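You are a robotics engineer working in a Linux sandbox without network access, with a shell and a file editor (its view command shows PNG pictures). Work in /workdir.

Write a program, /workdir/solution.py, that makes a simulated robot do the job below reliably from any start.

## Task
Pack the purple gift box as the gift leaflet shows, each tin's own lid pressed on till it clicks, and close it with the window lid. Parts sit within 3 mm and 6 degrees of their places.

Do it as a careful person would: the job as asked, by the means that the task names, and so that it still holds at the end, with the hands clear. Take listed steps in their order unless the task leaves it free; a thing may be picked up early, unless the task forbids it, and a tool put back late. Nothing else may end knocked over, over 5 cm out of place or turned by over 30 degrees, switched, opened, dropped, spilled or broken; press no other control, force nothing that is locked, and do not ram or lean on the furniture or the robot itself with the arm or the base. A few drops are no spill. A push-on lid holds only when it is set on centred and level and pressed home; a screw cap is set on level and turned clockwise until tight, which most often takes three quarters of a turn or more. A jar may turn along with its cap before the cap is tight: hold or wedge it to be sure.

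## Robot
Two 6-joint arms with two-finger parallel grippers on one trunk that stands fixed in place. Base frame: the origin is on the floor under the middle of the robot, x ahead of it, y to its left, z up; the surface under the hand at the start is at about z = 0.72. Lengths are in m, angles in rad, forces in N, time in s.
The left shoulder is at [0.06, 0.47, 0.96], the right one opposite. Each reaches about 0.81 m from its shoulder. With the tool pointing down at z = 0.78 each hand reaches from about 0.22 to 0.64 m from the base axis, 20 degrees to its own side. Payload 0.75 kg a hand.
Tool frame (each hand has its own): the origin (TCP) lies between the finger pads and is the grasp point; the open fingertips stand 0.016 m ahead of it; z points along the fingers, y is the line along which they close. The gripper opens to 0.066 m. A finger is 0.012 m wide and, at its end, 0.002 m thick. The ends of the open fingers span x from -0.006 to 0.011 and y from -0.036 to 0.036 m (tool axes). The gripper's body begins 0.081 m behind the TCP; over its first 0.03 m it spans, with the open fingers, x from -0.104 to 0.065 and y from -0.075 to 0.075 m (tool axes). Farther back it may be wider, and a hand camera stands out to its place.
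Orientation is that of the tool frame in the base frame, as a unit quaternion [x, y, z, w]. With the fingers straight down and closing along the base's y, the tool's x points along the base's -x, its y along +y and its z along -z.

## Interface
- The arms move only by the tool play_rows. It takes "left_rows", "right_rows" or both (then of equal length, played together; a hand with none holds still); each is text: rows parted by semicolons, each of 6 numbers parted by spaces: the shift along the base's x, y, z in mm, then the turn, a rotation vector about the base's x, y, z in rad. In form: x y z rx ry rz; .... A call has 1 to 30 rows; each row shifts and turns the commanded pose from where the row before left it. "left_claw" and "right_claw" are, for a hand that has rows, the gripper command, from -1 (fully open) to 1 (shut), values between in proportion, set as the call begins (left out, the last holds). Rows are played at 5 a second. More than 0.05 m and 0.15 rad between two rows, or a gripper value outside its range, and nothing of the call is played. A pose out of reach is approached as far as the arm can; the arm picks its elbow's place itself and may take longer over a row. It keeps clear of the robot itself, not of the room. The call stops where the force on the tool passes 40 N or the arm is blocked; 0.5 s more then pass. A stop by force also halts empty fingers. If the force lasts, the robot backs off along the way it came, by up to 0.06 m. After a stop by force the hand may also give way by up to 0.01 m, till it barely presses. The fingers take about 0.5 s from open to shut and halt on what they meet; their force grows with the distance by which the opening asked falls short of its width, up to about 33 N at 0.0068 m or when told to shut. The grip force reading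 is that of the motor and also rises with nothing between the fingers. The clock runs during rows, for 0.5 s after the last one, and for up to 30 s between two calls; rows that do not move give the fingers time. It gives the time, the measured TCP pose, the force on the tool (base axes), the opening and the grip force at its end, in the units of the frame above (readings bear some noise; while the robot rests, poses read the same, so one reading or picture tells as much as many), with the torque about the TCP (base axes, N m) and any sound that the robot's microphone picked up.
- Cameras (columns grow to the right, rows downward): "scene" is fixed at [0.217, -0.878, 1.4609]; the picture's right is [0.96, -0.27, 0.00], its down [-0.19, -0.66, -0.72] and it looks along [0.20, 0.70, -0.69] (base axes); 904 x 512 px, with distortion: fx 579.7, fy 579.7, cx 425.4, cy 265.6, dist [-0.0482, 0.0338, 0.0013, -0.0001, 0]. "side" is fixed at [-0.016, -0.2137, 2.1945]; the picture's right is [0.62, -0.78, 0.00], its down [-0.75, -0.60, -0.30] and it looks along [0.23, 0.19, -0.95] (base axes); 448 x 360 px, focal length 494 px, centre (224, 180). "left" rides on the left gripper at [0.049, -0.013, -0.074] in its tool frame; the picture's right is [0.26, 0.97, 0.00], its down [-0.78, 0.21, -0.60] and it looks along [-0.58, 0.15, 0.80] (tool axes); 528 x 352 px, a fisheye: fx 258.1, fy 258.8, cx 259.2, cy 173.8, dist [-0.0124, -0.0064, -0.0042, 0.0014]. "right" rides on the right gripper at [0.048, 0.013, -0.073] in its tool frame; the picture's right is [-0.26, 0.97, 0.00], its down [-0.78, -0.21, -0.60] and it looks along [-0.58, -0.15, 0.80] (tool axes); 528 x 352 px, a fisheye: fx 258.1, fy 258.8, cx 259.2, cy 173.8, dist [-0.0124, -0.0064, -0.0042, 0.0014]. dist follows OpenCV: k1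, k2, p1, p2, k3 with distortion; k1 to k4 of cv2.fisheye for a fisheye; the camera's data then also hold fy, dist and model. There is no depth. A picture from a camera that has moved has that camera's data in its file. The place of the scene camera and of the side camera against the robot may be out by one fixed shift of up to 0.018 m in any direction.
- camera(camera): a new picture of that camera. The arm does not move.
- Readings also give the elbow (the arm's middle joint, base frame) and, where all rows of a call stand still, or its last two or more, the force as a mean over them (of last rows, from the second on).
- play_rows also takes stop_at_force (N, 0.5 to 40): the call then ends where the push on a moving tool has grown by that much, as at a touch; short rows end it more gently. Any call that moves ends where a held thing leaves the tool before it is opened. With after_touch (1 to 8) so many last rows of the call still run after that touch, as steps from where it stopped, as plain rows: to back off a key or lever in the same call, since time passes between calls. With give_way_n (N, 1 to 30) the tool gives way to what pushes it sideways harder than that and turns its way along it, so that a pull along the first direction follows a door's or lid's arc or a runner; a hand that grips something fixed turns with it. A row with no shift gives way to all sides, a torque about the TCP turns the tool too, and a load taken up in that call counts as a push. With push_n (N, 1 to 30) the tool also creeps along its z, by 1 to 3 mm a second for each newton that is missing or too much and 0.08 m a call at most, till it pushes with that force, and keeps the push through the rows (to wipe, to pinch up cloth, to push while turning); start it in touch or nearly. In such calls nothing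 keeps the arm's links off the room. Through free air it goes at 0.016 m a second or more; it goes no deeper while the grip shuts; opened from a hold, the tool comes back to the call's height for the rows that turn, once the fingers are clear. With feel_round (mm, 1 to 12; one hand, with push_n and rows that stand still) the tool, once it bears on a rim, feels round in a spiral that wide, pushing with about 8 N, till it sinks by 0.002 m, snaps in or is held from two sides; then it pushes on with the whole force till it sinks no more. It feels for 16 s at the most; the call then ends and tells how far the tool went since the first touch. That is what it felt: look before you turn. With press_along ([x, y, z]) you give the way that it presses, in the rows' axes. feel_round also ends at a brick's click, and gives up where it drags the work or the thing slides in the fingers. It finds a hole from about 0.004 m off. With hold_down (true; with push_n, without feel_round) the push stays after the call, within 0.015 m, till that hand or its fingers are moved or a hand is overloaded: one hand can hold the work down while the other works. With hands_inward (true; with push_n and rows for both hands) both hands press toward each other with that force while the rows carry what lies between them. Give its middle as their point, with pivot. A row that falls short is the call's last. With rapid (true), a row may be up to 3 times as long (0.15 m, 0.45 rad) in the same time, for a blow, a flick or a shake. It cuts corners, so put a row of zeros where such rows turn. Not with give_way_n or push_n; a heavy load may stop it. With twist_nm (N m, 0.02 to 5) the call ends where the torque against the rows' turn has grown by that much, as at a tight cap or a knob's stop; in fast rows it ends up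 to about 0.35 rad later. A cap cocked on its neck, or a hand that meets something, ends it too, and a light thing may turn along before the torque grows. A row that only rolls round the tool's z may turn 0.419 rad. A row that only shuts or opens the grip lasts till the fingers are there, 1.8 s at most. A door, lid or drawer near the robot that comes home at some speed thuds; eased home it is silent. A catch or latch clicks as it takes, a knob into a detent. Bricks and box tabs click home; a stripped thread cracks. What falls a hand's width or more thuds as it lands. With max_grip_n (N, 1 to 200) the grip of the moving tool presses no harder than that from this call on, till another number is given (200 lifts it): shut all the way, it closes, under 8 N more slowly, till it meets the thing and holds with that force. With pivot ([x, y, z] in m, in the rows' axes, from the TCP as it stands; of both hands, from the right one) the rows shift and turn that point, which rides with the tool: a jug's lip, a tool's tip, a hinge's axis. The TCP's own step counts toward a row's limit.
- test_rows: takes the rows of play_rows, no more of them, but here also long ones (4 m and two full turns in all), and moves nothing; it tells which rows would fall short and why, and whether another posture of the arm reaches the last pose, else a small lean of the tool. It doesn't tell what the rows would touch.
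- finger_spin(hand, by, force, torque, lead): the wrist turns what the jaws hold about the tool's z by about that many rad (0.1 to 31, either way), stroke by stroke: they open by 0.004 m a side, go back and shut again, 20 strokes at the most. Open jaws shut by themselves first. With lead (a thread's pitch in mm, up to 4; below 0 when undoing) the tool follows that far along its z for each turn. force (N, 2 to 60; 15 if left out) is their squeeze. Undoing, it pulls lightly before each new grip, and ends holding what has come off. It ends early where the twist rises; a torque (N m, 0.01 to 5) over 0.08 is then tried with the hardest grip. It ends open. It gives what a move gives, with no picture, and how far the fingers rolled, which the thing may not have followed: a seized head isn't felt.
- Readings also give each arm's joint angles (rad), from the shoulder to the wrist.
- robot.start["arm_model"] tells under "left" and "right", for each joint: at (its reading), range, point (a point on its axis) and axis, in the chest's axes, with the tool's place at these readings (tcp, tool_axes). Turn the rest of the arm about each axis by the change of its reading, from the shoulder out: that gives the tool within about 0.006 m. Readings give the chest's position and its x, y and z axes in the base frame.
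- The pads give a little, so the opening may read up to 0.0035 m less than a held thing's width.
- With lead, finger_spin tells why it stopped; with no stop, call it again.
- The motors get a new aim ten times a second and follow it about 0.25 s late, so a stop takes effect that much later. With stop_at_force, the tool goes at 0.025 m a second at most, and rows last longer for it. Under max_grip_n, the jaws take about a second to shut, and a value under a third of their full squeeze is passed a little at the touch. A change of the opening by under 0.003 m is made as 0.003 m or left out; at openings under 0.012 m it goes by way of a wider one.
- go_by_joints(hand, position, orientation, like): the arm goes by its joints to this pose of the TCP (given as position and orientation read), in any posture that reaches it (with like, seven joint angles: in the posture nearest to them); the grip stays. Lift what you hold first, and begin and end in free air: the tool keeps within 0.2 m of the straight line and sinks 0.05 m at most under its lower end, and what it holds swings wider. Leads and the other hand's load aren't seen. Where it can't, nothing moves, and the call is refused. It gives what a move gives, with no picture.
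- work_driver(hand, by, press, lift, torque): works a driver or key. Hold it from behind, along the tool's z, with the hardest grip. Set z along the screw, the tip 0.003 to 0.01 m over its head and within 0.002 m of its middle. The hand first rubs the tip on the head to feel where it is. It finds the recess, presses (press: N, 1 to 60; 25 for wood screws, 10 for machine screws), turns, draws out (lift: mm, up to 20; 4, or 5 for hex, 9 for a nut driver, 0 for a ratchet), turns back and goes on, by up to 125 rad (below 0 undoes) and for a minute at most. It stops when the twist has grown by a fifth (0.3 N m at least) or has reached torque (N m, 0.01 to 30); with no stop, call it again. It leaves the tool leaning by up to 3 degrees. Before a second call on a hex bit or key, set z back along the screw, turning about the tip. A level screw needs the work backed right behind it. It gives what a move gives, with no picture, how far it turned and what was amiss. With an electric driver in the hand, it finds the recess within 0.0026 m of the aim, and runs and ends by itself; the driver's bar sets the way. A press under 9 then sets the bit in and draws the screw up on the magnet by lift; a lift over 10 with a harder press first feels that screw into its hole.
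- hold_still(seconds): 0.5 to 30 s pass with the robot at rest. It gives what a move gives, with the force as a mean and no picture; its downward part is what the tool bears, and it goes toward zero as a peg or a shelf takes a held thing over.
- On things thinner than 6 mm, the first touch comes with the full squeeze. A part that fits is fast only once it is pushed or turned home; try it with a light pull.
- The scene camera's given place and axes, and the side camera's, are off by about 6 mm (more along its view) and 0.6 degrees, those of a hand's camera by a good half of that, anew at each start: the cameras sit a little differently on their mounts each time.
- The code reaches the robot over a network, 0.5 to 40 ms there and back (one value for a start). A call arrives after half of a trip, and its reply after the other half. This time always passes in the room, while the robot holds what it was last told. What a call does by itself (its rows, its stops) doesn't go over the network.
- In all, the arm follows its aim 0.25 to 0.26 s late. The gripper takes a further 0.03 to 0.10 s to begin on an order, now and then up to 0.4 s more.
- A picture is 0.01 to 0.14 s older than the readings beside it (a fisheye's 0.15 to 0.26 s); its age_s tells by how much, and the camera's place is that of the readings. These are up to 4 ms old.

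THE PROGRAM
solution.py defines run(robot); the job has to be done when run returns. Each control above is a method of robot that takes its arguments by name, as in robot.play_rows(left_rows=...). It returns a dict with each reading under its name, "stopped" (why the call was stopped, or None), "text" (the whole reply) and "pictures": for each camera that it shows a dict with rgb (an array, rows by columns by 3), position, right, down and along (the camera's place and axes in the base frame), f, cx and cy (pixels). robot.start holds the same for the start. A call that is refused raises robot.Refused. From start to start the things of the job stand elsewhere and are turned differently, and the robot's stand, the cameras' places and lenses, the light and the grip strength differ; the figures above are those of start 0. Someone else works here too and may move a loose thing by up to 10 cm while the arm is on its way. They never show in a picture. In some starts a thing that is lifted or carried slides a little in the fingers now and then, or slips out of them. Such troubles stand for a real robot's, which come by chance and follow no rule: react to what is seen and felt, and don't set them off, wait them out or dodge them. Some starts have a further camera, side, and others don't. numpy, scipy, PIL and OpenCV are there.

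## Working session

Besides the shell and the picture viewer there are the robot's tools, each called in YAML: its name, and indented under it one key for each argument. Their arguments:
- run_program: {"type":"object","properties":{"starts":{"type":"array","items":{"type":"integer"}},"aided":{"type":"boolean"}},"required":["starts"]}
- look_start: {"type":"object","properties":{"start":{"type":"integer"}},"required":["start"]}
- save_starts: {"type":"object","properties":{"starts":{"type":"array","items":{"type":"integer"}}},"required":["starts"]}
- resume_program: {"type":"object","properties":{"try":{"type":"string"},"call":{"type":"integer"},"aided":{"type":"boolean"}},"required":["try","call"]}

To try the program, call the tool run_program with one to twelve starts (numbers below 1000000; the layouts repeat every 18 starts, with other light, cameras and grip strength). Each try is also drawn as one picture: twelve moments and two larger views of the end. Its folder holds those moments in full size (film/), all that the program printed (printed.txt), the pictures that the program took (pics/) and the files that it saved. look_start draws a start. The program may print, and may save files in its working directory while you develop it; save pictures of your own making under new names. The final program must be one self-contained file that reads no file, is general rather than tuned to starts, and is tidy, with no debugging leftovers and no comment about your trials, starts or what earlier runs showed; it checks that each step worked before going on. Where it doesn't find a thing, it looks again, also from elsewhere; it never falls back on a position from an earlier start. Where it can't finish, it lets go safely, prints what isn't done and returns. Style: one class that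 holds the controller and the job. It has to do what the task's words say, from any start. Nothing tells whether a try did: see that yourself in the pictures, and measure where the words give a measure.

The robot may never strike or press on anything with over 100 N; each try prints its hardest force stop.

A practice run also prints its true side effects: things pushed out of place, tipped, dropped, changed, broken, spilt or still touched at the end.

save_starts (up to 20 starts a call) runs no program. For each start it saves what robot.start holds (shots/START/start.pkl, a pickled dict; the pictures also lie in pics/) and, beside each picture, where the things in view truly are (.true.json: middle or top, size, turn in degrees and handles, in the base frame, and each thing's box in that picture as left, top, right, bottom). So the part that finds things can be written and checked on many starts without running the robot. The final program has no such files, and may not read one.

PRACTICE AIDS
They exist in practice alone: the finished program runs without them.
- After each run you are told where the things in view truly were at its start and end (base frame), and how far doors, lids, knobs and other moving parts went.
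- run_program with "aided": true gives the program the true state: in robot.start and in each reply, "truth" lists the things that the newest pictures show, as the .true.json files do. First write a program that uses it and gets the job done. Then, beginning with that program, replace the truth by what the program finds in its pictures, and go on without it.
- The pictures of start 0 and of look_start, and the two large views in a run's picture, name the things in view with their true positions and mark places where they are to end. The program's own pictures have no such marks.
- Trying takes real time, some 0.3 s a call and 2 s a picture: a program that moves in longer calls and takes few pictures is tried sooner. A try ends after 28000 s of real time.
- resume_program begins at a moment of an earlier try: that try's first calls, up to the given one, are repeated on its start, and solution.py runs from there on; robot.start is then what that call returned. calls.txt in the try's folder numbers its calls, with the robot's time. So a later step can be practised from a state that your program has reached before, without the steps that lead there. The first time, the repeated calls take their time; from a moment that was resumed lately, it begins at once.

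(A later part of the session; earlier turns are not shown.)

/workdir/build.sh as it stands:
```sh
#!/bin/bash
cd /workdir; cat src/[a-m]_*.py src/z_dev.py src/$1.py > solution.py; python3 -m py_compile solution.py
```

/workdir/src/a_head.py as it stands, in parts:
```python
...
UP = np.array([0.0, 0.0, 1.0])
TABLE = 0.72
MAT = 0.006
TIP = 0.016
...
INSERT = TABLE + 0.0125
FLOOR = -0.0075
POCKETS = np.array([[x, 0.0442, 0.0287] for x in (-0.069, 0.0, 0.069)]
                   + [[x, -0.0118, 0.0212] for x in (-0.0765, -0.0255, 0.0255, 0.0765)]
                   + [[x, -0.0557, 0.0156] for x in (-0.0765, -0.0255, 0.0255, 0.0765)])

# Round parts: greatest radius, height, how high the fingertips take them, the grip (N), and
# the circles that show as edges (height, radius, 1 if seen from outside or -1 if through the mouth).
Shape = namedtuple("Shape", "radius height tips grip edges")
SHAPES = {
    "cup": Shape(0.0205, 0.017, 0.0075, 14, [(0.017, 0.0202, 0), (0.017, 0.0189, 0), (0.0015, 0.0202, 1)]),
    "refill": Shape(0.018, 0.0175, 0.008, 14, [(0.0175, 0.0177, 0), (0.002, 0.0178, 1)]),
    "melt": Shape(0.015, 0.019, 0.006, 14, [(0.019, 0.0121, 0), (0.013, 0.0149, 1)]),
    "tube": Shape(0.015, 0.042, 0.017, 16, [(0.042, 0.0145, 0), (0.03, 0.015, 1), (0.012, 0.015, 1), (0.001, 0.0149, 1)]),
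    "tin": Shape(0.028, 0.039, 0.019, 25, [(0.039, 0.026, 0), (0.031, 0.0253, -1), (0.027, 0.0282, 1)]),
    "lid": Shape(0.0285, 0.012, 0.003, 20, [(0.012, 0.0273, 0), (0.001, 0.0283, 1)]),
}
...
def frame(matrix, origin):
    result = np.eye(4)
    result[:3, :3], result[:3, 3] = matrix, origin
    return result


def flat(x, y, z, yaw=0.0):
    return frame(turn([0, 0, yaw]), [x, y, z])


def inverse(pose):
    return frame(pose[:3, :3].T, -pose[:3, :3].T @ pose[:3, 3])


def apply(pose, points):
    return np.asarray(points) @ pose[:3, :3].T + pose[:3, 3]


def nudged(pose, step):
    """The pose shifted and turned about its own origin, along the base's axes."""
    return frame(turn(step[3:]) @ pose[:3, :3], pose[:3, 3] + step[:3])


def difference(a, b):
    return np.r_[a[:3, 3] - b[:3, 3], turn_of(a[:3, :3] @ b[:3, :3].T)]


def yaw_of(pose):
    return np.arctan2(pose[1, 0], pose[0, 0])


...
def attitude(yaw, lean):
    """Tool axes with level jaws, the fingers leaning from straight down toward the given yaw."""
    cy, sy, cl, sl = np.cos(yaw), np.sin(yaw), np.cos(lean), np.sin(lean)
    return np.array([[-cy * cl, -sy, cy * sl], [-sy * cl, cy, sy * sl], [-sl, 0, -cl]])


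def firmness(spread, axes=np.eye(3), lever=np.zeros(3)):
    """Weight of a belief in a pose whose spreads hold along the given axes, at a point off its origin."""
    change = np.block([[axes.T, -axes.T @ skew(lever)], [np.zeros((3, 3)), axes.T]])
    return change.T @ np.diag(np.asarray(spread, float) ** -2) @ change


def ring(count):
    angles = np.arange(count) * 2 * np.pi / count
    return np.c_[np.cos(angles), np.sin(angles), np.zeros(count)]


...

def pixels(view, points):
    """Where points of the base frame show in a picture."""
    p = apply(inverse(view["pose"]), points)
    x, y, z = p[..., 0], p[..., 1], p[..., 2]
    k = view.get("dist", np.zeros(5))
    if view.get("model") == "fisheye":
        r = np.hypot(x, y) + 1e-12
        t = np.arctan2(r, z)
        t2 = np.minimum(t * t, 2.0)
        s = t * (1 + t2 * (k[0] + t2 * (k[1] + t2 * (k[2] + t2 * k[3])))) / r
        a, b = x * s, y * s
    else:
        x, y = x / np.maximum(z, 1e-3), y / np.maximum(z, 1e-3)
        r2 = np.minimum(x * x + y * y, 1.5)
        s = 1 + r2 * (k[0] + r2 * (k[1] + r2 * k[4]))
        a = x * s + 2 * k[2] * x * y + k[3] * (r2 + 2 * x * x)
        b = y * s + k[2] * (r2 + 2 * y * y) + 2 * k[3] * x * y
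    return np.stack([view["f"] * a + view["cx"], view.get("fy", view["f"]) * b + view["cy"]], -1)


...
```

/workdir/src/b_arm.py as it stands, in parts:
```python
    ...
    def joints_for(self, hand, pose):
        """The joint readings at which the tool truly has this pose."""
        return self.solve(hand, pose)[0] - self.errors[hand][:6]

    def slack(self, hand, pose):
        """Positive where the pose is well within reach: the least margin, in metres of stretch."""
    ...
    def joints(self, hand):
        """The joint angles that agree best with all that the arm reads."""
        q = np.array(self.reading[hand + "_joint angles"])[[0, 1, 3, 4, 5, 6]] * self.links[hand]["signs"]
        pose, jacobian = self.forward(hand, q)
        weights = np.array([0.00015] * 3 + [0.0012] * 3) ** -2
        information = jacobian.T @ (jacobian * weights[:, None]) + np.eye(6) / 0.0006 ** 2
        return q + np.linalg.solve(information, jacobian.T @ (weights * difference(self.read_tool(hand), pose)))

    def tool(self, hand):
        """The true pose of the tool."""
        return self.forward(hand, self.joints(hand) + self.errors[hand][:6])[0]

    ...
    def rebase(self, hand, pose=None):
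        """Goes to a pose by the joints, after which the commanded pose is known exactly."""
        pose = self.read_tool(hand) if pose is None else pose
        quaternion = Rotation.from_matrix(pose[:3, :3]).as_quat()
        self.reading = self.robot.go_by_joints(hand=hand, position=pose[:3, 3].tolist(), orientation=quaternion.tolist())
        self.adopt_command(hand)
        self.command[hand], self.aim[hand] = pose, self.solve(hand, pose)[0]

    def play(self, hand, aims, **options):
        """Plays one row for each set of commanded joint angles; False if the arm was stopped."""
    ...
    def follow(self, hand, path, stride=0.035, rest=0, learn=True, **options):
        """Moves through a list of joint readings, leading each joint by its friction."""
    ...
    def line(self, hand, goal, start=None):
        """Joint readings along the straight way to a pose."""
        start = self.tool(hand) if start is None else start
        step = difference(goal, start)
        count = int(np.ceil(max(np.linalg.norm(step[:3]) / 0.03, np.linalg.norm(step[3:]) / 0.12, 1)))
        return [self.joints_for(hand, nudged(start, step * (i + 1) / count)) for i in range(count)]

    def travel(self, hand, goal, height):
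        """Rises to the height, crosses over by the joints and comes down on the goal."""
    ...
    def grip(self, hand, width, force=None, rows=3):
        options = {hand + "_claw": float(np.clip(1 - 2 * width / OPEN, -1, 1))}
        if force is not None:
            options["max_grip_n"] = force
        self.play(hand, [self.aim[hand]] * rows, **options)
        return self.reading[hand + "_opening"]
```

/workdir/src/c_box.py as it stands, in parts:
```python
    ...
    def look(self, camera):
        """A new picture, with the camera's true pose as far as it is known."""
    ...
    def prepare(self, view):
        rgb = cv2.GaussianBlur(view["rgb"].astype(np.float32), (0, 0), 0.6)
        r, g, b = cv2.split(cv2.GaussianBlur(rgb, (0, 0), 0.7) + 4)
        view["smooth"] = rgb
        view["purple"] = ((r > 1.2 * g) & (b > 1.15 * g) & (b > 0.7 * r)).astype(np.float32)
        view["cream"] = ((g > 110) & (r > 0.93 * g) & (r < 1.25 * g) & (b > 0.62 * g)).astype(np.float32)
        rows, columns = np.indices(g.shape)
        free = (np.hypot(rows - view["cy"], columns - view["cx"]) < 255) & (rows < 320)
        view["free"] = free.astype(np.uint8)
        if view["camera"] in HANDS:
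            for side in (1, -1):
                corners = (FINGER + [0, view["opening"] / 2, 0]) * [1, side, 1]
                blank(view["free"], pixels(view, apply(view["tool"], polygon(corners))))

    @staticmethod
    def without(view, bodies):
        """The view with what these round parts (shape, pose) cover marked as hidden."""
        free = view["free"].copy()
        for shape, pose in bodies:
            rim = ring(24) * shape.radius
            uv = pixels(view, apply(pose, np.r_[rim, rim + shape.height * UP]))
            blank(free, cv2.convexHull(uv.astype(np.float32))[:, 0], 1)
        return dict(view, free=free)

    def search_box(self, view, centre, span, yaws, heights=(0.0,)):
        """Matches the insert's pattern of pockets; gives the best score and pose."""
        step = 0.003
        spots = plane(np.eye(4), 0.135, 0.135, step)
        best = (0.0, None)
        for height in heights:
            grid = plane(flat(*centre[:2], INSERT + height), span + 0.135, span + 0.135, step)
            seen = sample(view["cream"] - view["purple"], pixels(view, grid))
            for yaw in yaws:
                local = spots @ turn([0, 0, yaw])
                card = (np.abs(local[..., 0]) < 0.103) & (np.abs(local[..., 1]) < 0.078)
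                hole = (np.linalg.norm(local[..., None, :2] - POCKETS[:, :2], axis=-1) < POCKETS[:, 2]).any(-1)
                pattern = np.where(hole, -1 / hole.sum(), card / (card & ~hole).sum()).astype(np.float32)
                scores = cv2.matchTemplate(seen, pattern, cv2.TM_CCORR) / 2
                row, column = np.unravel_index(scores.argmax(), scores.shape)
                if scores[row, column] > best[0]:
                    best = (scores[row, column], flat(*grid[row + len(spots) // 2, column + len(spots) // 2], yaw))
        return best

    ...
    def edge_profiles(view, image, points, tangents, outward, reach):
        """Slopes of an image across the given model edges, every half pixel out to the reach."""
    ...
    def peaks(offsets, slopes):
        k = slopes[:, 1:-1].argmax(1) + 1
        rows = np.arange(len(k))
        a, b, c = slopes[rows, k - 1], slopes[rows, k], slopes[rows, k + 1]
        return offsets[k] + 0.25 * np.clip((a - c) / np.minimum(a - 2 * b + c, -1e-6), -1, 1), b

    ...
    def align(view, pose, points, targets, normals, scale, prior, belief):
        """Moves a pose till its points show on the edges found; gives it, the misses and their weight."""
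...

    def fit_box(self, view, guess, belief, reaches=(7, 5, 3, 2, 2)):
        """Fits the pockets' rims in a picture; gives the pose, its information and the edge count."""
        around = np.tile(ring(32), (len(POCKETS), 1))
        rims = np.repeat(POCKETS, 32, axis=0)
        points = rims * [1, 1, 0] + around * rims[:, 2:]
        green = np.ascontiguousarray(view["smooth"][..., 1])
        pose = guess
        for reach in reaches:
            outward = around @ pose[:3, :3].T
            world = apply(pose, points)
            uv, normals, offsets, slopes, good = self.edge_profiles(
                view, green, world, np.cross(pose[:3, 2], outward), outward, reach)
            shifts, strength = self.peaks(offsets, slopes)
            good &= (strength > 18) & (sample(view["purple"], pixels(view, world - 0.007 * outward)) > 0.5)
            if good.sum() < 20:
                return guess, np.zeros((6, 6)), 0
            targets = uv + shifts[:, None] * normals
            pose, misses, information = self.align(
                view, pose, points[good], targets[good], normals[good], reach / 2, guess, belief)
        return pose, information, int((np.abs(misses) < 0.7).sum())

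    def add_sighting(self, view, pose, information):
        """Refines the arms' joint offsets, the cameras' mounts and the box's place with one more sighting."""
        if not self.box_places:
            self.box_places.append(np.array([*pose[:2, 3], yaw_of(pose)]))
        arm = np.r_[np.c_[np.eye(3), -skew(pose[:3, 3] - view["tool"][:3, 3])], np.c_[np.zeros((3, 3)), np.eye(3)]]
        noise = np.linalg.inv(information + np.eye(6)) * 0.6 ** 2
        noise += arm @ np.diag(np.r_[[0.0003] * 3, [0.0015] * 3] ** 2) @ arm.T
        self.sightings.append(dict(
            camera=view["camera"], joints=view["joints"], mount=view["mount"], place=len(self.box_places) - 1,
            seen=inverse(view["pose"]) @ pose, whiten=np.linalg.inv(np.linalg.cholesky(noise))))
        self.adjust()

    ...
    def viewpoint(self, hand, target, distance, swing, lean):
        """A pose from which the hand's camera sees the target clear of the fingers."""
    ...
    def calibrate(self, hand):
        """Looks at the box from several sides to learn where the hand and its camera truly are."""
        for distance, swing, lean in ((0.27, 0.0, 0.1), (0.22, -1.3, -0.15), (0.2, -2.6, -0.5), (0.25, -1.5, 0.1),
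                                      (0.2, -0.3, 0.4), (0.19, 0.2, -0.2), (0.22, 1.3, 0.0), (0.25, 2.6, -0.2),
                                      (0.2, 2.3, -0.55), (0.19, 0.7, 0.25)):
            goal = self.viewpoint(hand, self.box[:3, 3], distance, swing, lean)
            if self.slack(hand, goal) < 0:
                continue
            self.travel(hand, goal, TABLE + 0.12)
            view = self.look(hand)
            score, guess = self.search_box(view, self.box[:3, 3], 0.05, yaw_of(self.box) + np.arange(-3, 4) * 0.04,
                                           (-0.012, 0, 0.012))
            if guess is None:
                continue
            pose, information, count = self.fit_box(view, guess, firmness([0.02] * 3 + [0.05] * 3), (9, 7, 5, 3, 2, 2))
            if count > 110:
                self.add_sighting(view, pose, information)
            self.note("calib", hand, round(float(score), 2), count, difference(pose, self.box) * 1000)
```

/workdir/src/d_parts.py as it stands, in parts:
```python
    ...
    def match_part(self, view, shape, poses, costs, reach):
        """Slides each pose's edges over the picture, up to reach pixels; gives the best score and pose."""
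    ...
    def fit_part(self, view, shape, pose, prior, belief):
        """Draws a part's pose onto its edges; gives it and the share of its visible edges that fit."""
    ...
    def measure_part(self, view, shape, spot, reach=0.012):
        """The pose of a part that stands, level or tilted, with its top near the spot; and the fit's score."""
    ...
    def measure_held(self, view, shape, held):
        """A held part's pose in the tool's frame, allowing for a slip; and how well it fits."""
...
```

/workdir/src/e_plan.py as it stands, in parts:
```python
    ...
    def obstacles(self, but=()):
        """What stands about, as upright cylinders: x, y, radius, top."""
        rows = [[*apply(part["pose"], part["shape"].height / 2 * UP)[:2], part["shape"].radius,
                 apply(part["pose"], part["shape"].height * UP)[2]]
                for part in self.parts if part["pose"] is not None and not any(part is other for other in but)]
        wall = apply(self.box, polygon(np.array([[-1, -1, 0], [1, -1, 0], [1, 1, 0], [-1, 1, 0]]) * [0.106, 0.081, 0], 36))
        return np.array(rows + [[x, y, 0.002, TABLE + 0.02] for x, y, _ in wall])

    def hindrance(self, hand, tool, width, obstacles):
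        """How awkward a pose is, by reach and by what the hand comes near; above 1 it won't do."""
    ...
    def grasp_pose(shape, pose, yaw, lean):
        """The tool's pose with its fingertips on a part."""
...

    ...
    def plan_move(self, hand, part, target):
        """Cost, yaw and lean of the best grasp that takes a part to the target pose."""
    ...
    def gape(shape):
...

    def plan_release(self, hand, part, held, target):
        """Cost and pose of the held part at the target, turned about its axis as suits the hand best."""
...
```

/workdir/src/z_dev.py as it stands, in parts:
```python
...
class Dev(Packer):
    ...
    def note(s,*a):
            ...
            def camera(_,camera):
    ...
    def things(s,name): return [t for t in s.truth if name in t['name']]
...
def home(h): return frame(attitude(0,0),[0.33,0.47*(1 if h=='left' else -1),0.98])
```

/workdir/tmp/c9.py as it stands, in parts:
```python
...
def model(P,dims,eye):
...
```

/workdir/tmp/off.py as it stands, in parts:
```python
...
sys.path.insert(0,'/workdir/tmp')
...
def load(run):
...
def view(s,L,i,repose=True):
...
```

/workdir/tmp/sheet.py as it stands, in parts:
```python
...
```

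View /workdir/tmp/a.png

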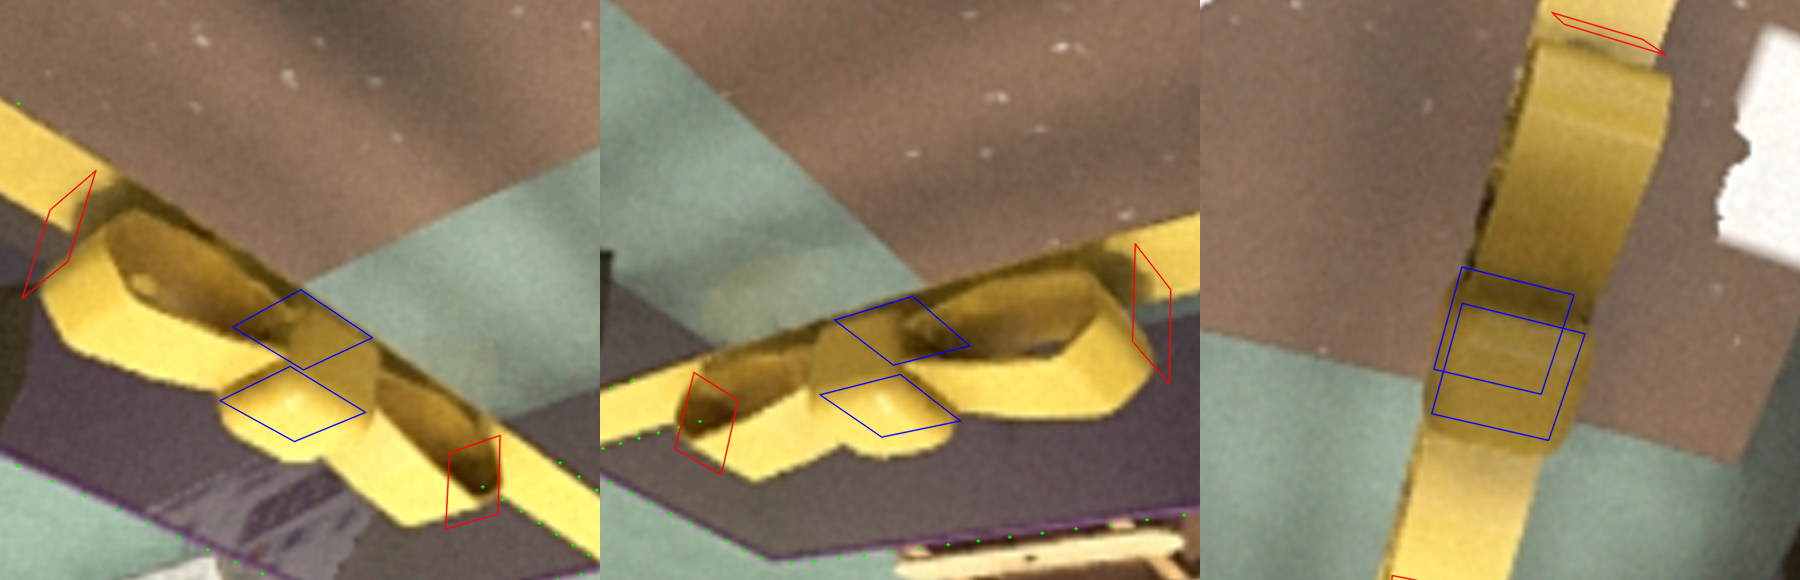

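```bash
cd /workdir
python3 - <<'E'
import re
p='src/a_head.py'; s=open(p).read()
s=s.replace('''
# Round parts:''','''CARD, WALL, FLANGE = (0.1039, 0.0789, 0.002), (0.1063, 0.0813, 0.0072), (0.1129, 0.0879, -0.0072)

# The window lid, from the middle of its window: half length, half width, depth; half the ribbon's width.
COVER, RIBBON = (0.1107, 0.0858, 0.053), 0.0092

# Round parts:''')
s=s.replace('''def difference(a, b):''','''def lifted(pose, height):
    return frame(pose[:3, :3], pose[:3, 3] + height * UP)


def tilt_of(pose):
    return np.arccos(np.clip(pose[2, 2], -1, 1))


def difference(a, b):''')
s=s.replace('''def pixels(view, points):''','''def rectangle(half_x, half_y, z=0.0, count=24):
    """Points along a rectangle's sides, short of its corners, and the outward direction at each."""
    outward = np.repeat(ring(4).round(), count, axis=0)
    along = np.cross(UP, outward) * np.tile(np.linspace(-0.95, 0.95, count), 4)[:, None]
    return (outward + along) * [half_x, half_y, 0] + z * UP, outward


def pixels(view, points):''')
s=s.replace('"lid": Shape(0.0285, 0.012, 0.003,','"lid": Shape(0.0285, 0.012, 0.004,')
open(p,'w').write(s)

p='src/c_box.py'; s=open(p).read()
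a=s.index('    @staticmethod\n    def without'); b=s.index('    def search_box')
s=s[:a]+'''    @staticmethod
    def hidden(view, points, bodies):
        """Which points the round parts (shape, pose) hide from the camera."""
        rays = view["pose"][:3, 3] - points
        covered = np.zeros(len(points), bool)
        for shape, pose in bodies:
            middle = apply(pose, shape.height / 2 * UP)
            low, high = (np.maximum(middle[2] + side * shape.height / 2 - points[:, 2], 0) / rays[:, 2] for side in (-1, 1))
            nearest = ((middle - points) * rays)[:, :2].sum(1) / ((rays[:, :2] ** 2).sum(1) + 1e-9)
            gaps = (points + np.clip(nearest, low, high)[:, None] * rays - middle)[:, :2]
            covered |= np.linalg.norm(gaps, axis=1) < shape.radius + 0.0015
        return covered

'''+s[b:]
a=s.index('    def fit_box'); b=s.index('    def add_sighting')
s=s[:a]+'''    def fit_edges(self, view, model, guess, belief, reaches, bodies=()):
        """Draws a pose onto its model's edges; gives it, its information and how many edge points fit, of how many."""
        pose = guess
        for reach in reaches:
            points, rising, layers = model(apply(inverse(pose), view["pose"][:3, 3]))
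            world, rising = apply(pose, points), rising @ pose[:3, :3].T
            uv, normals, offsets, slopes, seen = self.edge_profiles(
                view, view["layers"], world, np.cross(pose[:3, 2], rising), rising, reach)
            shifts, strength = self.peaks(offsets, slopes[np.arange(len(layers)), :, layers])
            seen &= ~self.hidden(view, world + 0.002 * rising, bodies)
            good = seen & (strength > np.array([18, 9])[layers])
            if good.sum() < 20:
                return guess, np.zeros((6, 6)), 0, seen.sum()
            targets = uv + shifts[:, None] * normals
            pose, misses, information = self.align(
                view, pose, points[good], targets[good], normals[good], reach / 2, guess, belief)
        return pose, information, (np.abs(misses) < 0.8).sum(), seen.sum()

    @staticmethod
    def box_edges(eye):
        """The box's edges as seen from the eye: points, the way the layer rises across them, and which layer."""
        around = np.tile(ring(32), (len(POCKETS), 1))
        rims = np.repeat(POCKETS, 32, axis=0)
        rims = rims * [1, 1, 0] + around * rims[:, 2:]
        card, outward = rectangle(*CARD)
        wall, flange = rectangle(*WALL)[0], rectangle(*FLANGE)[0]
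        slope = ((wall - eye) * outward).sum(1) / eye[2]
        outline = np.where(slope[:, None] > 0.46, wall, flange)
        inside = slope > 0.05
        rims_seen = (np.abs(rims + (eye - rims) * WALL[2] / eye[2])[:, :2] < np.array(CARD[:2]) - 0.002).all(1)
        points = np.r_[rims[rims_seen], card[inside], outline[inside]]
        layers = np.arange(len(points)) >= len(points) - inside.sum()
        return points, np.r_[around[rims_seen], -outward[inside], outward[inside]], layers.astype(int)

    @staticmethod
    def cover_edges(eye):
        """The same for the window lid: its outline and the ribbon."""
        outline, outward = rectangle(*COVER[:2], count=30)
        beyond = ((eye - outline) * outward).sum(1)
        outline[beyond > 0, 2] = -COVER[2]
        along = np.r_[np.linspace(-0.107, -0.05, 12), np.linspace(0.05, 0.107, 12)]
        behind_bow = np.abs(along + (eye[0] - along) * 0.022 / eye[2]) < 0.046
        along = along[~behind_bow]
        ribbon = np.array([[x, side * RIBBON, 0] for side in (1, -1) for x in along]).reshape(-1, 3)
        points = np.r_[outline, ribbon]
        return points, np.r_[outward, -ribbon * [0, 1 / RIBBON, 0]], np.ones(len(points), int)

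'''+s[b:]
s=s.replace('''        view["smooth"] = rgb
''','''        view["smooth"] = rgb
        view["layers"] = np.dstack([rgb[..., 1], rgb[..., 1] - rgb[..., 2]])
''')
s=s.replace('pose, information, count = self.fit_box(view, guess, firmness([0.02] * 3 + [0.05] * 3), (9, 7, 5, 3, 2, 2))','pose, information, count, _ = self.fit_edges(\n                view, self.box_edges, guess, firmness([0.02] * 3 + [0.05] * 3), (9, 7, 5, 3, 2, 2))')
open(p,'w').write(s)
E
cat > tmp/d1.py <<'E'
from off import *
KEY={'cup':'cup','refill':'refill','melt':'melt','tube':'tube','candle':'tin'}
kind_of=lambda n:[KEY[k] for k in KEY if k in n][0]
for run in ('012_start0','012_start5'):
    s,L=load(run); done=[]
    for i,p in enumerate(L['pics']):
        if not p['tag'].startswith(('hover','after','end','down')): continue
        v=view(s,L,i); b=[t for t in p['truth'] if 'box' in t['name']]
        if not b: continue
        Bt=flat(*b[0]['centre'][:2],INSERT,np.radians(b[0]['yaw'])); M=p['box']@inverse(Bt)
        bodies=[]
        for t in p['truth']:
            if 'box' in t['name'] or 'window' in t['name']: continue
            sh=SHAPES[kind_of(t['name'])]; bodies.append((sh,M@flat(*t['centre'][:2],t['foot_top_z'][0])))
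        out=[]
        for d in ([0,0,0],[.003,-.002,.01],[-.003,.002,-.01]):
            g=nudged(p['box'],np.array([d[0],d[1],0,0,0,d[2]]))
            B,info,n,m=s.fit_edges(v,s.box_edges,g,firmness([.005,.005,.001,.004,.004,.02]),(6,4,3,2,2),bodies); out.append(difference(B,p['box'])*1000)
        print(run,i,p['tag'][:20].ljust(20),n,m,out[0].round(1),'spread',np.ptp(out,axis=0)[[0,1,5]].round(1))
E
cd tmp; python3 d1.py
```

```text
012_start0 13 hover green wax melt 221 264 [-0.1  0.1 -0.3  1.6 -3.1 -0.9] spread [0.  0.  0.1]
012_start0 14 down green wax melt  183 225 [-0.1 -0.1 -0.3  2.4 -2.2 -1. ] spread [0.  0.  0.2]
012_start0 15 after green wax melt 271 325 [-0.2 -0.2 -0.   0.5 -1.8 -0.6] spread [0.  0.  0.1]
012_start0 19 hover orange wax mel 182 225 [ 0.   0.5  0.   0.5 -1.5 -0.6] spread [0.  0.  0.2]
012_start0 20 down orange wax melt 140 162 [ 0.5  0.4  0.1  1.4 -0.5 -0.7] spread [0.  0.  0.3]
012_start0 21 after orange wax mel 261 300 [-1.8  0.6 -0.1 -1.6 -2.4 -4.3] spread [0.  0.  0.1]
012_start0 25 hover blue match tub 97 117 [ 0.   0.3 -0.2  0.8 -0.9  1.1] spread [0.  0.  1.1]
012_start0 26 down blue match tube 74 78 [-0.3  0.   0.2  1.4 -0.5  1.8] spread [0.  0.  1.1]
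012_start0 27 after blue match tub 136 169 [-0.1 -0.2  0.2  0.  -0.4 -1.1] spread [0.  0.  0.4]
012_start0 30 hover gold gift cand 100 133 [ 0.2  0.6 -1.2 -2.3 -0.9  5.2] spread [0.  0.  0.6]
012_start0 31 down gold gift candl 98 126 [-0.5  0.5 -0.1 -2.5  0.2  0.3] spread [0.  0.  0.6]
012_start0 32 after gold gift cand 69 101 [ 0.5  0.6  1.7  1.3 -1.6  5.9] spread [0.1 0.1 1.3]
012_start0 36 hover black gift can 168 207 [-0.8 -0.1 -0.2 -1.2 -1.3 -4.9] spread [0.  0.  0.1]
012_start0 37 down black gift cand 142 191 [-0.1  0.2 -0.7  1.3 -2.7 -5.5] spread [0.  0.  0.2]
012_start0 38 after black gift can 183 229 [-1.7 -1.  -0.  -2.4 -1.8 -5.8] spread [0.  0.  0.2]
012_start0 41 hover silver gift ca 127 157 [-0.2 -0.1 -1.5  0.6 -1.  -1.2] spread [0.  0.  0.2]
012_start0 42 down silver gift can 88 122 [ 0.2 -0.3 -0.3 -0.1 -0.4 -6.8] spread [0.  0.  0.2]
012_start0 43 after silver gift ca 177 228 [ 0.4 -0.3 -0.2 -2.1 -3.  -4.7] spread [0.  0.  0.2]
012_start0 44 end                  219 274 [-0.6 -0.5 -0.2  0.1 -1.4 -0.2] spread [0.  0.  0.4]
012_start5 13 hover red tea light  190 219 [ 0.1  0.1 -0.1 -0.8  0.5 -0.1] spread [0.  0.  0.1]
012_start5 14 down red tea light c 143 163 [ 0.8 -0.6  0.5 -3.4  1.4 -5.6] spread [0.  0.  0.2]
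012_start5 15 after red tea light  267 317 [-0.8 -0.2  0.2 -0.2  0.8  2. ] spread [0.  0.  0.1]
012_start5 19 hover red tea light  161 218 [ 0.1  0.3 -0.8  0.1 -2.7  2.1] spread [0.  0.  0.1]
012_start5 20 down red tea light c 141 198 [ 0.1  0.5 -0.3 -0.2 -2.8  0.4] spread [0.  0.  0.2]
012_start5 21 after red tea light  207 277 [-0.2  0.2 -0.2  0.1 -1.3  0.9] spread [0.  0.  0.1]
012_start5 25 hover red tea light  176 228 [ 0.7  0.5 -0.8  2.1 -2.3  1.4] spread [0.  0.  0.1]
012_start5 26 down red tea light c 151 186 [ 2.7 -0.7 -0.2  2.  -0.6 10.5] spread [0.  0.  0.1]
012_start5 27 after red tea light  208 264 [ 1.5 -0.3 -0.5  1.4 -1.1  9.8] spread [0.  0.  0.2]
012_start5 31 hover red tea light  91 140 [ 0.3  0.4 -0.5  1.6 -1.3  0.6] spread [0.  0.  0.3]
012_start5 32 down red tea light c 80 142 [ 1.3 -1.1  0.1  2.7 -1.3  4.5] spread [0.  0.  0.4]
012_start5 33 after red tea light  105 150 [ 1.  -0.1 -0.2 -0.6  1.9  2.1] spread [0.  0.  0.3]
012_start5 37 hover tea light refi 119 149 [-0.1 -0.8 -0.7 -1.  -1.6  1.5] spread [0.  0.  0.2]
012_start5 38 down tea light refil 106 142 [-0.2 -0.8  0.  -0.6 -1.2 -0. ] spread [0.  0.  0.2]
012_start5 39 after tea light refi 159 195 [-0.2 -1.   0.1 -1.7 -1.5  0.9] spread [0.  0.  0.1]
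012_start5 44 hover tea light refi 171 225 [ 0.2  0.7 -1.4  2.  -1.6  2.4] spread [0.  0.  0.1]
012_start5 45 down tea light refil 139 185 [-1.   2.6 -2.9  7.6  3.5  3.5] spread [0.  0.  0.2]
012_start5 46 after tea light refi 198 258 [ 0.4  0.3 -0.5  1.6 -0.8  2.3] spread [0. 0. 0.]
012_start5 50 hover tea light refi 103 151 [ 0.2  0.5 -0.3  0.2 -0.9 -0.8] spread [0.  0.  0.4]
012_start5 51 down tea light refil 105 157 [-0.1  0.7 -0.1  1.9 -1.7  0.4] spread [0.  0.  0.2]
012_start5 52 after tea light refi 139 183 [-0.1  0.4 -0.1  0.2  1.2  0.1] spread [0.  0.  0.2]
012_start5 53 end                  253 303 [-0.3  0.1 -0.1  1.9 -2.3  0.4] spread [0. 0. 0.]
```

```bash
cd /workdir; cat > src/x6.py <<'E'
def bodies(s,*more): return [(p['shape'],s.box@p['seat']) for p in s.parts if p.get('seat') is not None]+list(more)
def refit(s,v,*more,wide=False):
    g=s.box
    if wide: sc,g=s.search_box(v,s.box[:3,3],0.12,yaw_of(s.box)+np.arange(-8,9)*0.05)
    B,info,n,m=s.fit_edges(v,s.box_edges,g,firmness([.005,.005,.001,.004,.004,.02]),(6,4,3,2,2),bodies(s,*more))
    s.note('  box',n,m,difference(B,s.box)*1000); s.box=flat(*B[:2,3],INSERT,yaw_of(B))
    for p in s.parts:
        if p.get('seat') is not None: p['pose']=s.box@p['seat']
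    return B
def sink(s,h,depth,step=0.003,lag=0.002,force=None):
    start=s.tool(h); aim,q0=s.aim[h],s.joints_for(h,start); drop=0
    while drop<depth:
        drop+=step if force is None else np.clip((force-s.reading[h+'_force'][2])/6000,0.0008,0.003)
        if not s.play(h,[aim+s.joints_for(h,lifted(start,-drop))-q0]*2): break
        d=(s.tool(h)[:3,3]-start[:3,3]); s.note('   sink %.1f'%(drop*1000),d*1000,s.reading[h+'_force'],s.reading[h+'_opening'])
        if force is None and -d[2]<drop-lag: break
        if force is not None and s.reading[h+'_force'][2]>force: break
    return -d[2]
def pick(s,h,part,yaw,lean):
    sh=part['shape']; s.tag='pre '+part['name']
    s.grip(h,s.gape(sh),200,1)
    for k in range(3):
        G=s.grasp_pose(sh,part['pose'],yaw,lean); s.travel(h,lifted(G,sh.height-sh.tips+0.018),0.83 if k==0 else 0)
        P,sc,share=s.measure_part(s.look(h),sh,apply(part['pose'],sh.height*UP),0.02); d=P[:3,3]-part['pose'][:3,3]
        s.note('seen',d*1000,'foot %.1f tilt %.1f sc %.2f %.2f'%((P[2,3]-TABLE)*1000,np.degrees(np.arccos(P[2,2])),sc,share))
        if sc<0.3: return None
        P=flat(*apply(P,sh.height*UP)[:2],P[2,3])
        part['pose']=P
        if np.linalg.norm(d)<0.004: break
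    G=s.grasp_pose(sh,P,yaw,lean)
    s.follow(h,s.line(h,lifted(G,sh.height-sh.tips+0.004)),stride=0.01,rest=1)
    s.follow(h,s.line(h,G),stride=0.005,rest=1); s.note('at grasp',difference(G,s.tool(h))*1000,s.reading[h+'_force'])
    w=s.grip(h,0,sh.grip,6); held=inverse(s.tool(h))@P; s.note('grip',w,s.reading[h+'_grasp_force'],'held',held[:3,3]*1000)
    held[1,3]=0; s.tag='gripped '+part['name']
    H,sc,share=s.measure_held(s.look(h),sh,held); s.pics[-1]['part']=s.tool(h)@H; s.note('held0',difference(H,held)*1000,'%.2f %.2f'%(sc,share))
    s.follow(h,s.line(h,lifted(s.tool(h),0.03)),stride=0.015)
    return H
def place(s,h,part,held,target,rim,press=False):
    sh=part['shape']; cost,P=s.plan_release(h,part,held,s.box@target); rel=inverse(s.box)@P; s.tag='hover '+part['name']
    s.travel(h,lifted(P@inverse(held),rim+0.022),0.83)
    v=s.look(h); H,sc,share=s.measure_held(v,sh,held); s.pics[-1]['part']=v['tool']@H
    s.note('cost %.2f held'%cost,difference(H,held)*1000,'%.2f %.2f'%(sc,share))
    B=refit(s,v,(sh,v['tool']@H))
    P=B@rel; P[:3,:3]=(s.box@rel)[:3,:3]; G=P@inverse(H)
    for dz in(rim+0.010,rim-0.001):
        s.follow(h,s.line(h,lifted(G,dz)),stride=0.003,rest=1,learn=dz>rim)
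        e=((s.tool(h)@H)[:3,3]-P[:3,3]-[0,0,rim])*1000; s.note('  dz %.0f'%((dz-rim)*1000),'err',e,'r %.1f'%np.hypot(*e[:2]),'F',s.reading[h+'_force'][2])
    sink(s,h,0.03 if press else 0.014,force=32 if press else None)
    s.tag='down '+part['name']; v=s.look(h); H2,sc,share=s.measure_held(v,sh,H); s.pics[-1]['part']=v['tool']@H2; s.note('slip',difference(H2,H)*1000,'%.2f %.2f'%(sc,share),'at',((v['tool']@H2)[:3,3]-P[:3,3])*1000)
    if press: s.follow(h,[s.joints(h)],learn=False,rest=1)
    s.grip(h,2*sh.radius+0.005,200,4); s.follow(h,s.line(h,lifted(s.tool(h),0.045)),stride=0.015,rest=2)
    s.tag='after '+part['name']; v=s.look(h); part['seat']=target; B=refit(s,v)
    sc,Q=s.match_part(v,sh,[B@target],[0],8); Q,share=s.fit_part(v,sh,Q,Q,firmness([.01,.01,.003,.08,.08,.001],lever=sh.height*UP)); s.pics[-1]['part']=Q
    s.note('RESULT',part['name'],difference(Q,B@target)*1000,'%.2f %.2f'%(sc,share),[(t['foot_top_z'],t['tilt']) for t in s.things(part['name'])])
    off=apply(inverse(B@target),apply(Q,sh.height*UP))[:2]; part['seat']=target@flat(*np.clip(off,-.001,.001),0)
def drag(s,h,goal):
    opts=[]; obs=np.array([r for r in s.obstacles() if r[2]>0.003])
    for p,o in zip(*rectangle(.1053,.0803,0.002,7)):
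        if abs(p[0])>.09 and abs(p[1])>.07: continue
        for flip in(1,-1):
            for lean in(0,.2):
                a=attitude(np.arctan2(o[1],o[0])+flip*np.pi/2,lean); rel=frame(a,p-TIP*a[:,2])
                opts.append((max(s.hindrance(h,B@rel,0.016,obs) for B in(s.box,goal))+lean,len(opts),rel))
    c,_,rel=min(opts); s.note('drag cost',c,rel[:3,3]); s.tag='drag'
    s.grip(h,0.016,200,1); s.travel(h,lifted(s.box@rel,0.03),0.83); B=refit(s,s.look(h))
    s.follow(h,s.line(h,lifted(B@rel,0.012)),stride=0.01,rest=1); s.follow(h,s.line(h,B@rel),stride=0.004,rest=1); s.look(h)
    s.note('pinch',s.grip(h,0,25,6),s.reading[h+'_force']); s.look(h); rel=inverse(s.box)@s.tool(h); d=difference(goal,s.box)
    s.follow(h,[s.joints_for(h,lifted(nudged(s.box,d*k/10)@rel,0.0015)) for k in range(1,11)],stride=0.01,rest=1); s.note('dragged',difference(goal@rel,s.tool(h))*1000,s.reading[h+'_force'],s.reading[h+'_opening']); s.look(h)
    s.grip(h,0.016,200,4); s.follow(h,s.line(h,lifted(s.tool(h),0.05)),stride=0.015,rest=1); s.box=goal; refit(s,s.look(h),wide=True)
def cover(s,h,C):
    s.tag='cover'; bel=firmness([.02,.02,.003,.03,.03,.1])
    s.travel(h,s.viewpoint(h,C[:3,3],0.2,0,0),0.88)
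    C1,info,n,m=s.fit_edges(s.look(h),s.cover_edges,C,bel,(16,12,8,5,3,2,2)); s.note('cover',n,m,difference(C1,C)*1000); C=C1; s.pics[-1]['cover']=C
    T=s.box@flat(0,0,FLANGE[2]+COVER[2]); opts=[]
    for flip in(0,np.pi):
      for flip2 in(0,np.pi):
        for lean in(0,.15,.3,.45,.6):
            a=attitude(flip,lean); rel=frame(a,0.010*UP-(TIP-0.006)*a[:,2])
            opts.append((lean+100*max(0,0.015-min(s.slack(h,C@rel),s.slack(h,lifted(T@flat(0,0,0,flip2)@rel,0.03)))),len(opts),rel,flip2))
    c,_,rel,flip2=min(opts); s.note('cover cost',c,flip2)
    s.grip(h,0.04,200,1); s.travel(h,lifted(C@rel,0.035),0.86)
    C1,info,n,m=s.fit_edges(s.look(h),s.cover_edges,C,firmness([.003,.003,.002,.01,.01,.02]),(6,4,3,2,2)); s.note('cover',n,m,difference(C1,C)*1000); C=C1; s.pics[-1]['cover']=C
    s.follow(h,s.line(h,lifted(C@rel,0.015)),stride=0.01,rest=1); s.follow(h,s.line(h,C@rel),stride=0.004,rest=1)
    s.note('knot',s.grip(h,0,30,6),s.reading[h+'_force']); H=inverse(s.tool(h))@C
    def held(H):
        v=s.look(h); Q,info,n,m=s.fit_edges(v,s.cover_edges,v['tool']@H,firmness([.004,.002,.002,.02,.05,.03],(v['tool']@H)[:3,:3]),(8,6,4,3,2,2)); s.pics[-1]['cover']=Q
        s.note('held',n,m,difference(inverse(v['tool'])@Q,H)*1000,'sd',np.sqrt(np.diag(np.linalg.inv(info+np.eye(6))))*1000); return inverse(v['tool'])@Q,v
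    H,v=held(H); s.follow(h,s.line(h,lifted(s.tool(h),0.06)),stride=0.01,rest=1); s.note('F',s.reading[h+'_force']); H,v=held(H)
    T=T@flat(0,0,0,flip2); s.travel(h,lifted(T@inverse(H),0.06),0.85); H,v=held(H); B=refit(s,v)
    T=B@flat(0,0,FLANGE[2]+COVER[2],flip2); s.follow(h,s.line(h,lifted(T@inverse(H),0.028)),stride=0.006,rest=1); H,v=held(H); B=refit(s,v)
    T=B@flat(0,0,FLANGE[2]+COVER[2],flip2)
    for dz in(0.02,0.011):
        s.follow(h,s.line(h,lifted(T@inverse(H),dz)),stride=0.003,rest=1,learn=dz>.015); s.note('  dz',dz,difference(s.tool(h)@H,T)*1000,s.reading[h+'_force'])
    sink(s,h,0.02); H,v=held(H); s.note('down',difference(v['tool']@H,T)*1000)
    s.grip(h,0.04,200,4); s.follow(h,s.line(h,lifted(s.tool(h),0.06)),stride=0.015,rest=1)
    v=s.look(h); Q,info,n,m=s.fit_edges(v,s.cover_edges,T,bel,(6,4,3,2,2)); s.pics[-1]['cover']=Q; s.note('closed',n,m,difference(Q,T)*1000)
def job(s):
    T0=list(s.truth)
    b=s.things('box')[0]; s.box=B0=flat(*b['centre'][:2],INSERT,np.radians(b['yaw']))
    s.rebase('left',home('left')); s.rebase('right',home('right'))
    s.tag='calib'; s.calibrate('left'); s.travel('left',home('left'),0.9); h='right'; s.calibrate(h)
    for t in T0:
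        if 'box' not in t['name']: s.parts.append(dict(name=t['name'],shape=SHAPES[kind_of(t['name'])],pose=flat(*t['centre'][:2],t['foot_top_z'][0])))
    for n,xy in(('gold',(.358,-.317)),('silver',(.44,-.305)),('black',(.56,-.33))): s.parts.append(dict(name=n+' lid',shape=SHAPES['lid'],pose=flat(*xy,TABLE+MAT)))
    get=lambda n:[p for p in s.parts if n in p['name']][0]
    drag(s,h,nudged(s.box,np.array([-0.05,-0.01,0,0,0,0.0])))
    for n,i in(('blue',10),('gold gift',0),('black gift',1),('silver gift',2),('gold lid',0),('black lid',1),('silver lid',2)):
        p=get(n); lid='lid' in n
        if lid and get(n.replace('lid','gift')).get('seat') is None: continue
        target=get(n.replace('lid','gift'))['seat']@flat(0,0,0.028) if lid else flat(*POCKETS[i,:2],FLOOR)
        cost,yaw,lean=s.plan_move(h,p,s.box@target); s.note('=====',p['name'],'cost %.2f lean %.2f'%(cost,lean))
        held=pick(s,h,p,yaw,lean)
        if held is not None: place(s,h,p,held,target,0.011 if lid else -FLOOR,lid)
    drag(s,h,nudged(s.box,np.array([-0.025,0.02,0,0,0,0.0])))
    s.travel(h,home(h),0.9)
    cover(s,'left',flat(.547,.313,.7765,0))
    s.travel('left',home('left'),0.9)
E
./build.sh x6
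```

```text
(no output)
```

run_program:
  starts: [0]
  aided: true

```text
start 0: the program ran to its end; ended at 378 s after 270 calls; force stops 0; side effects: none; picture: runs/013_start0/film.png
truly, at the start (base frame, m): purple gift box middle [0.42, -0.05, 0.73], turned -90.0 degrees; gold gift candle middle [0.443, -0.395, 0.745], turned -90.0 degrees; black gift candle middle [0.319, -0.49, 0.739], turned -24.0 degrees; silver gift candle middle [0.548, -0.405, 0.745], turned 174.0 degrees; red tea light cup middle [0.244, 0.38, 0.734], turned 129.0 degrees; tea light refill middle [0.386, 0.367, 0.74], turned -26.0 degrees; red tea light cup middle [0.272, 0.281, 0.734], turned 0.0 degrees; tea light refill middle [0.359, 0.261, 0.74], turned 125.0 degrees; red tea light cup middle [0.316, 0.335, 0.734], turned -179.0 degrees; tea light refill middle [0.369, 0.161, 0.74], turned 92.0 degrees; red tea light cup middle [0.283, 0.139, 0.734], turned -111.0 degrees; tea light refill middle [0.369, 0.098, 0.737], turned 106.0 degrees; pink wax melt middle [0.441, -0.225, 0.735], turned 0.0 degrees; green wax melt middle [0.35, -0.199, 0.735], turned -180.0 degrees; orange wax melt middle [0.611, -0.232, 0.73], turned 97.0 degrees; blue match tube middle [0.271, -0.274, 0.747], turned -26.0 degrees
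truly, at the end (base frame, m): purple gift box middle [0.356, -0.042, 0.73], turned -92.0 degrees; gold gift candle middle [0.404, 0.025, 0.744], turned -48.0 degrees; black gift candle middle [0.401, -0.044, 0.744], turned 89.0 degrees; silver gift candle middle [0.398, -0.112, 0.744], turned -156.0 degrees; red tea light cup middle [0.244, 0.38, 0.734], turned 129.0 degrees; tea light refill middle [0.386, 0.367, 0.74], turned -26.0 degrees; red tea light cup middle [0.272, 0.281, 0.734], turned 0.0 degrees; tea light refill middle [0.359, 0.261, 0.74], turned 125.0 degrees; red tea light cup middle [0.316, 0.335, 0.734], turned -179.0 degrees; tea light refill middle [0.369, 0.161, 0.74], turned 92.0 degrees; red tea light cup middle [0.283, 0.139, 0.734], turned -111.0 degrees; tea light refill middle [0.369, 0.098, 0.737], turned 106.0 degrees; pink wax melt middle [0.441, -0.225, 0.735], turned 0.0 degrees; green wax melt middle [0.35, -0.199, 0.735], turned -180.0 degrees; orange wax melt middle [0.611, -0.232, 0.73], turned 97.0 degrees; blue match tube middle [0.297, -0.116, 0.746], turned -19.0 degrees
```

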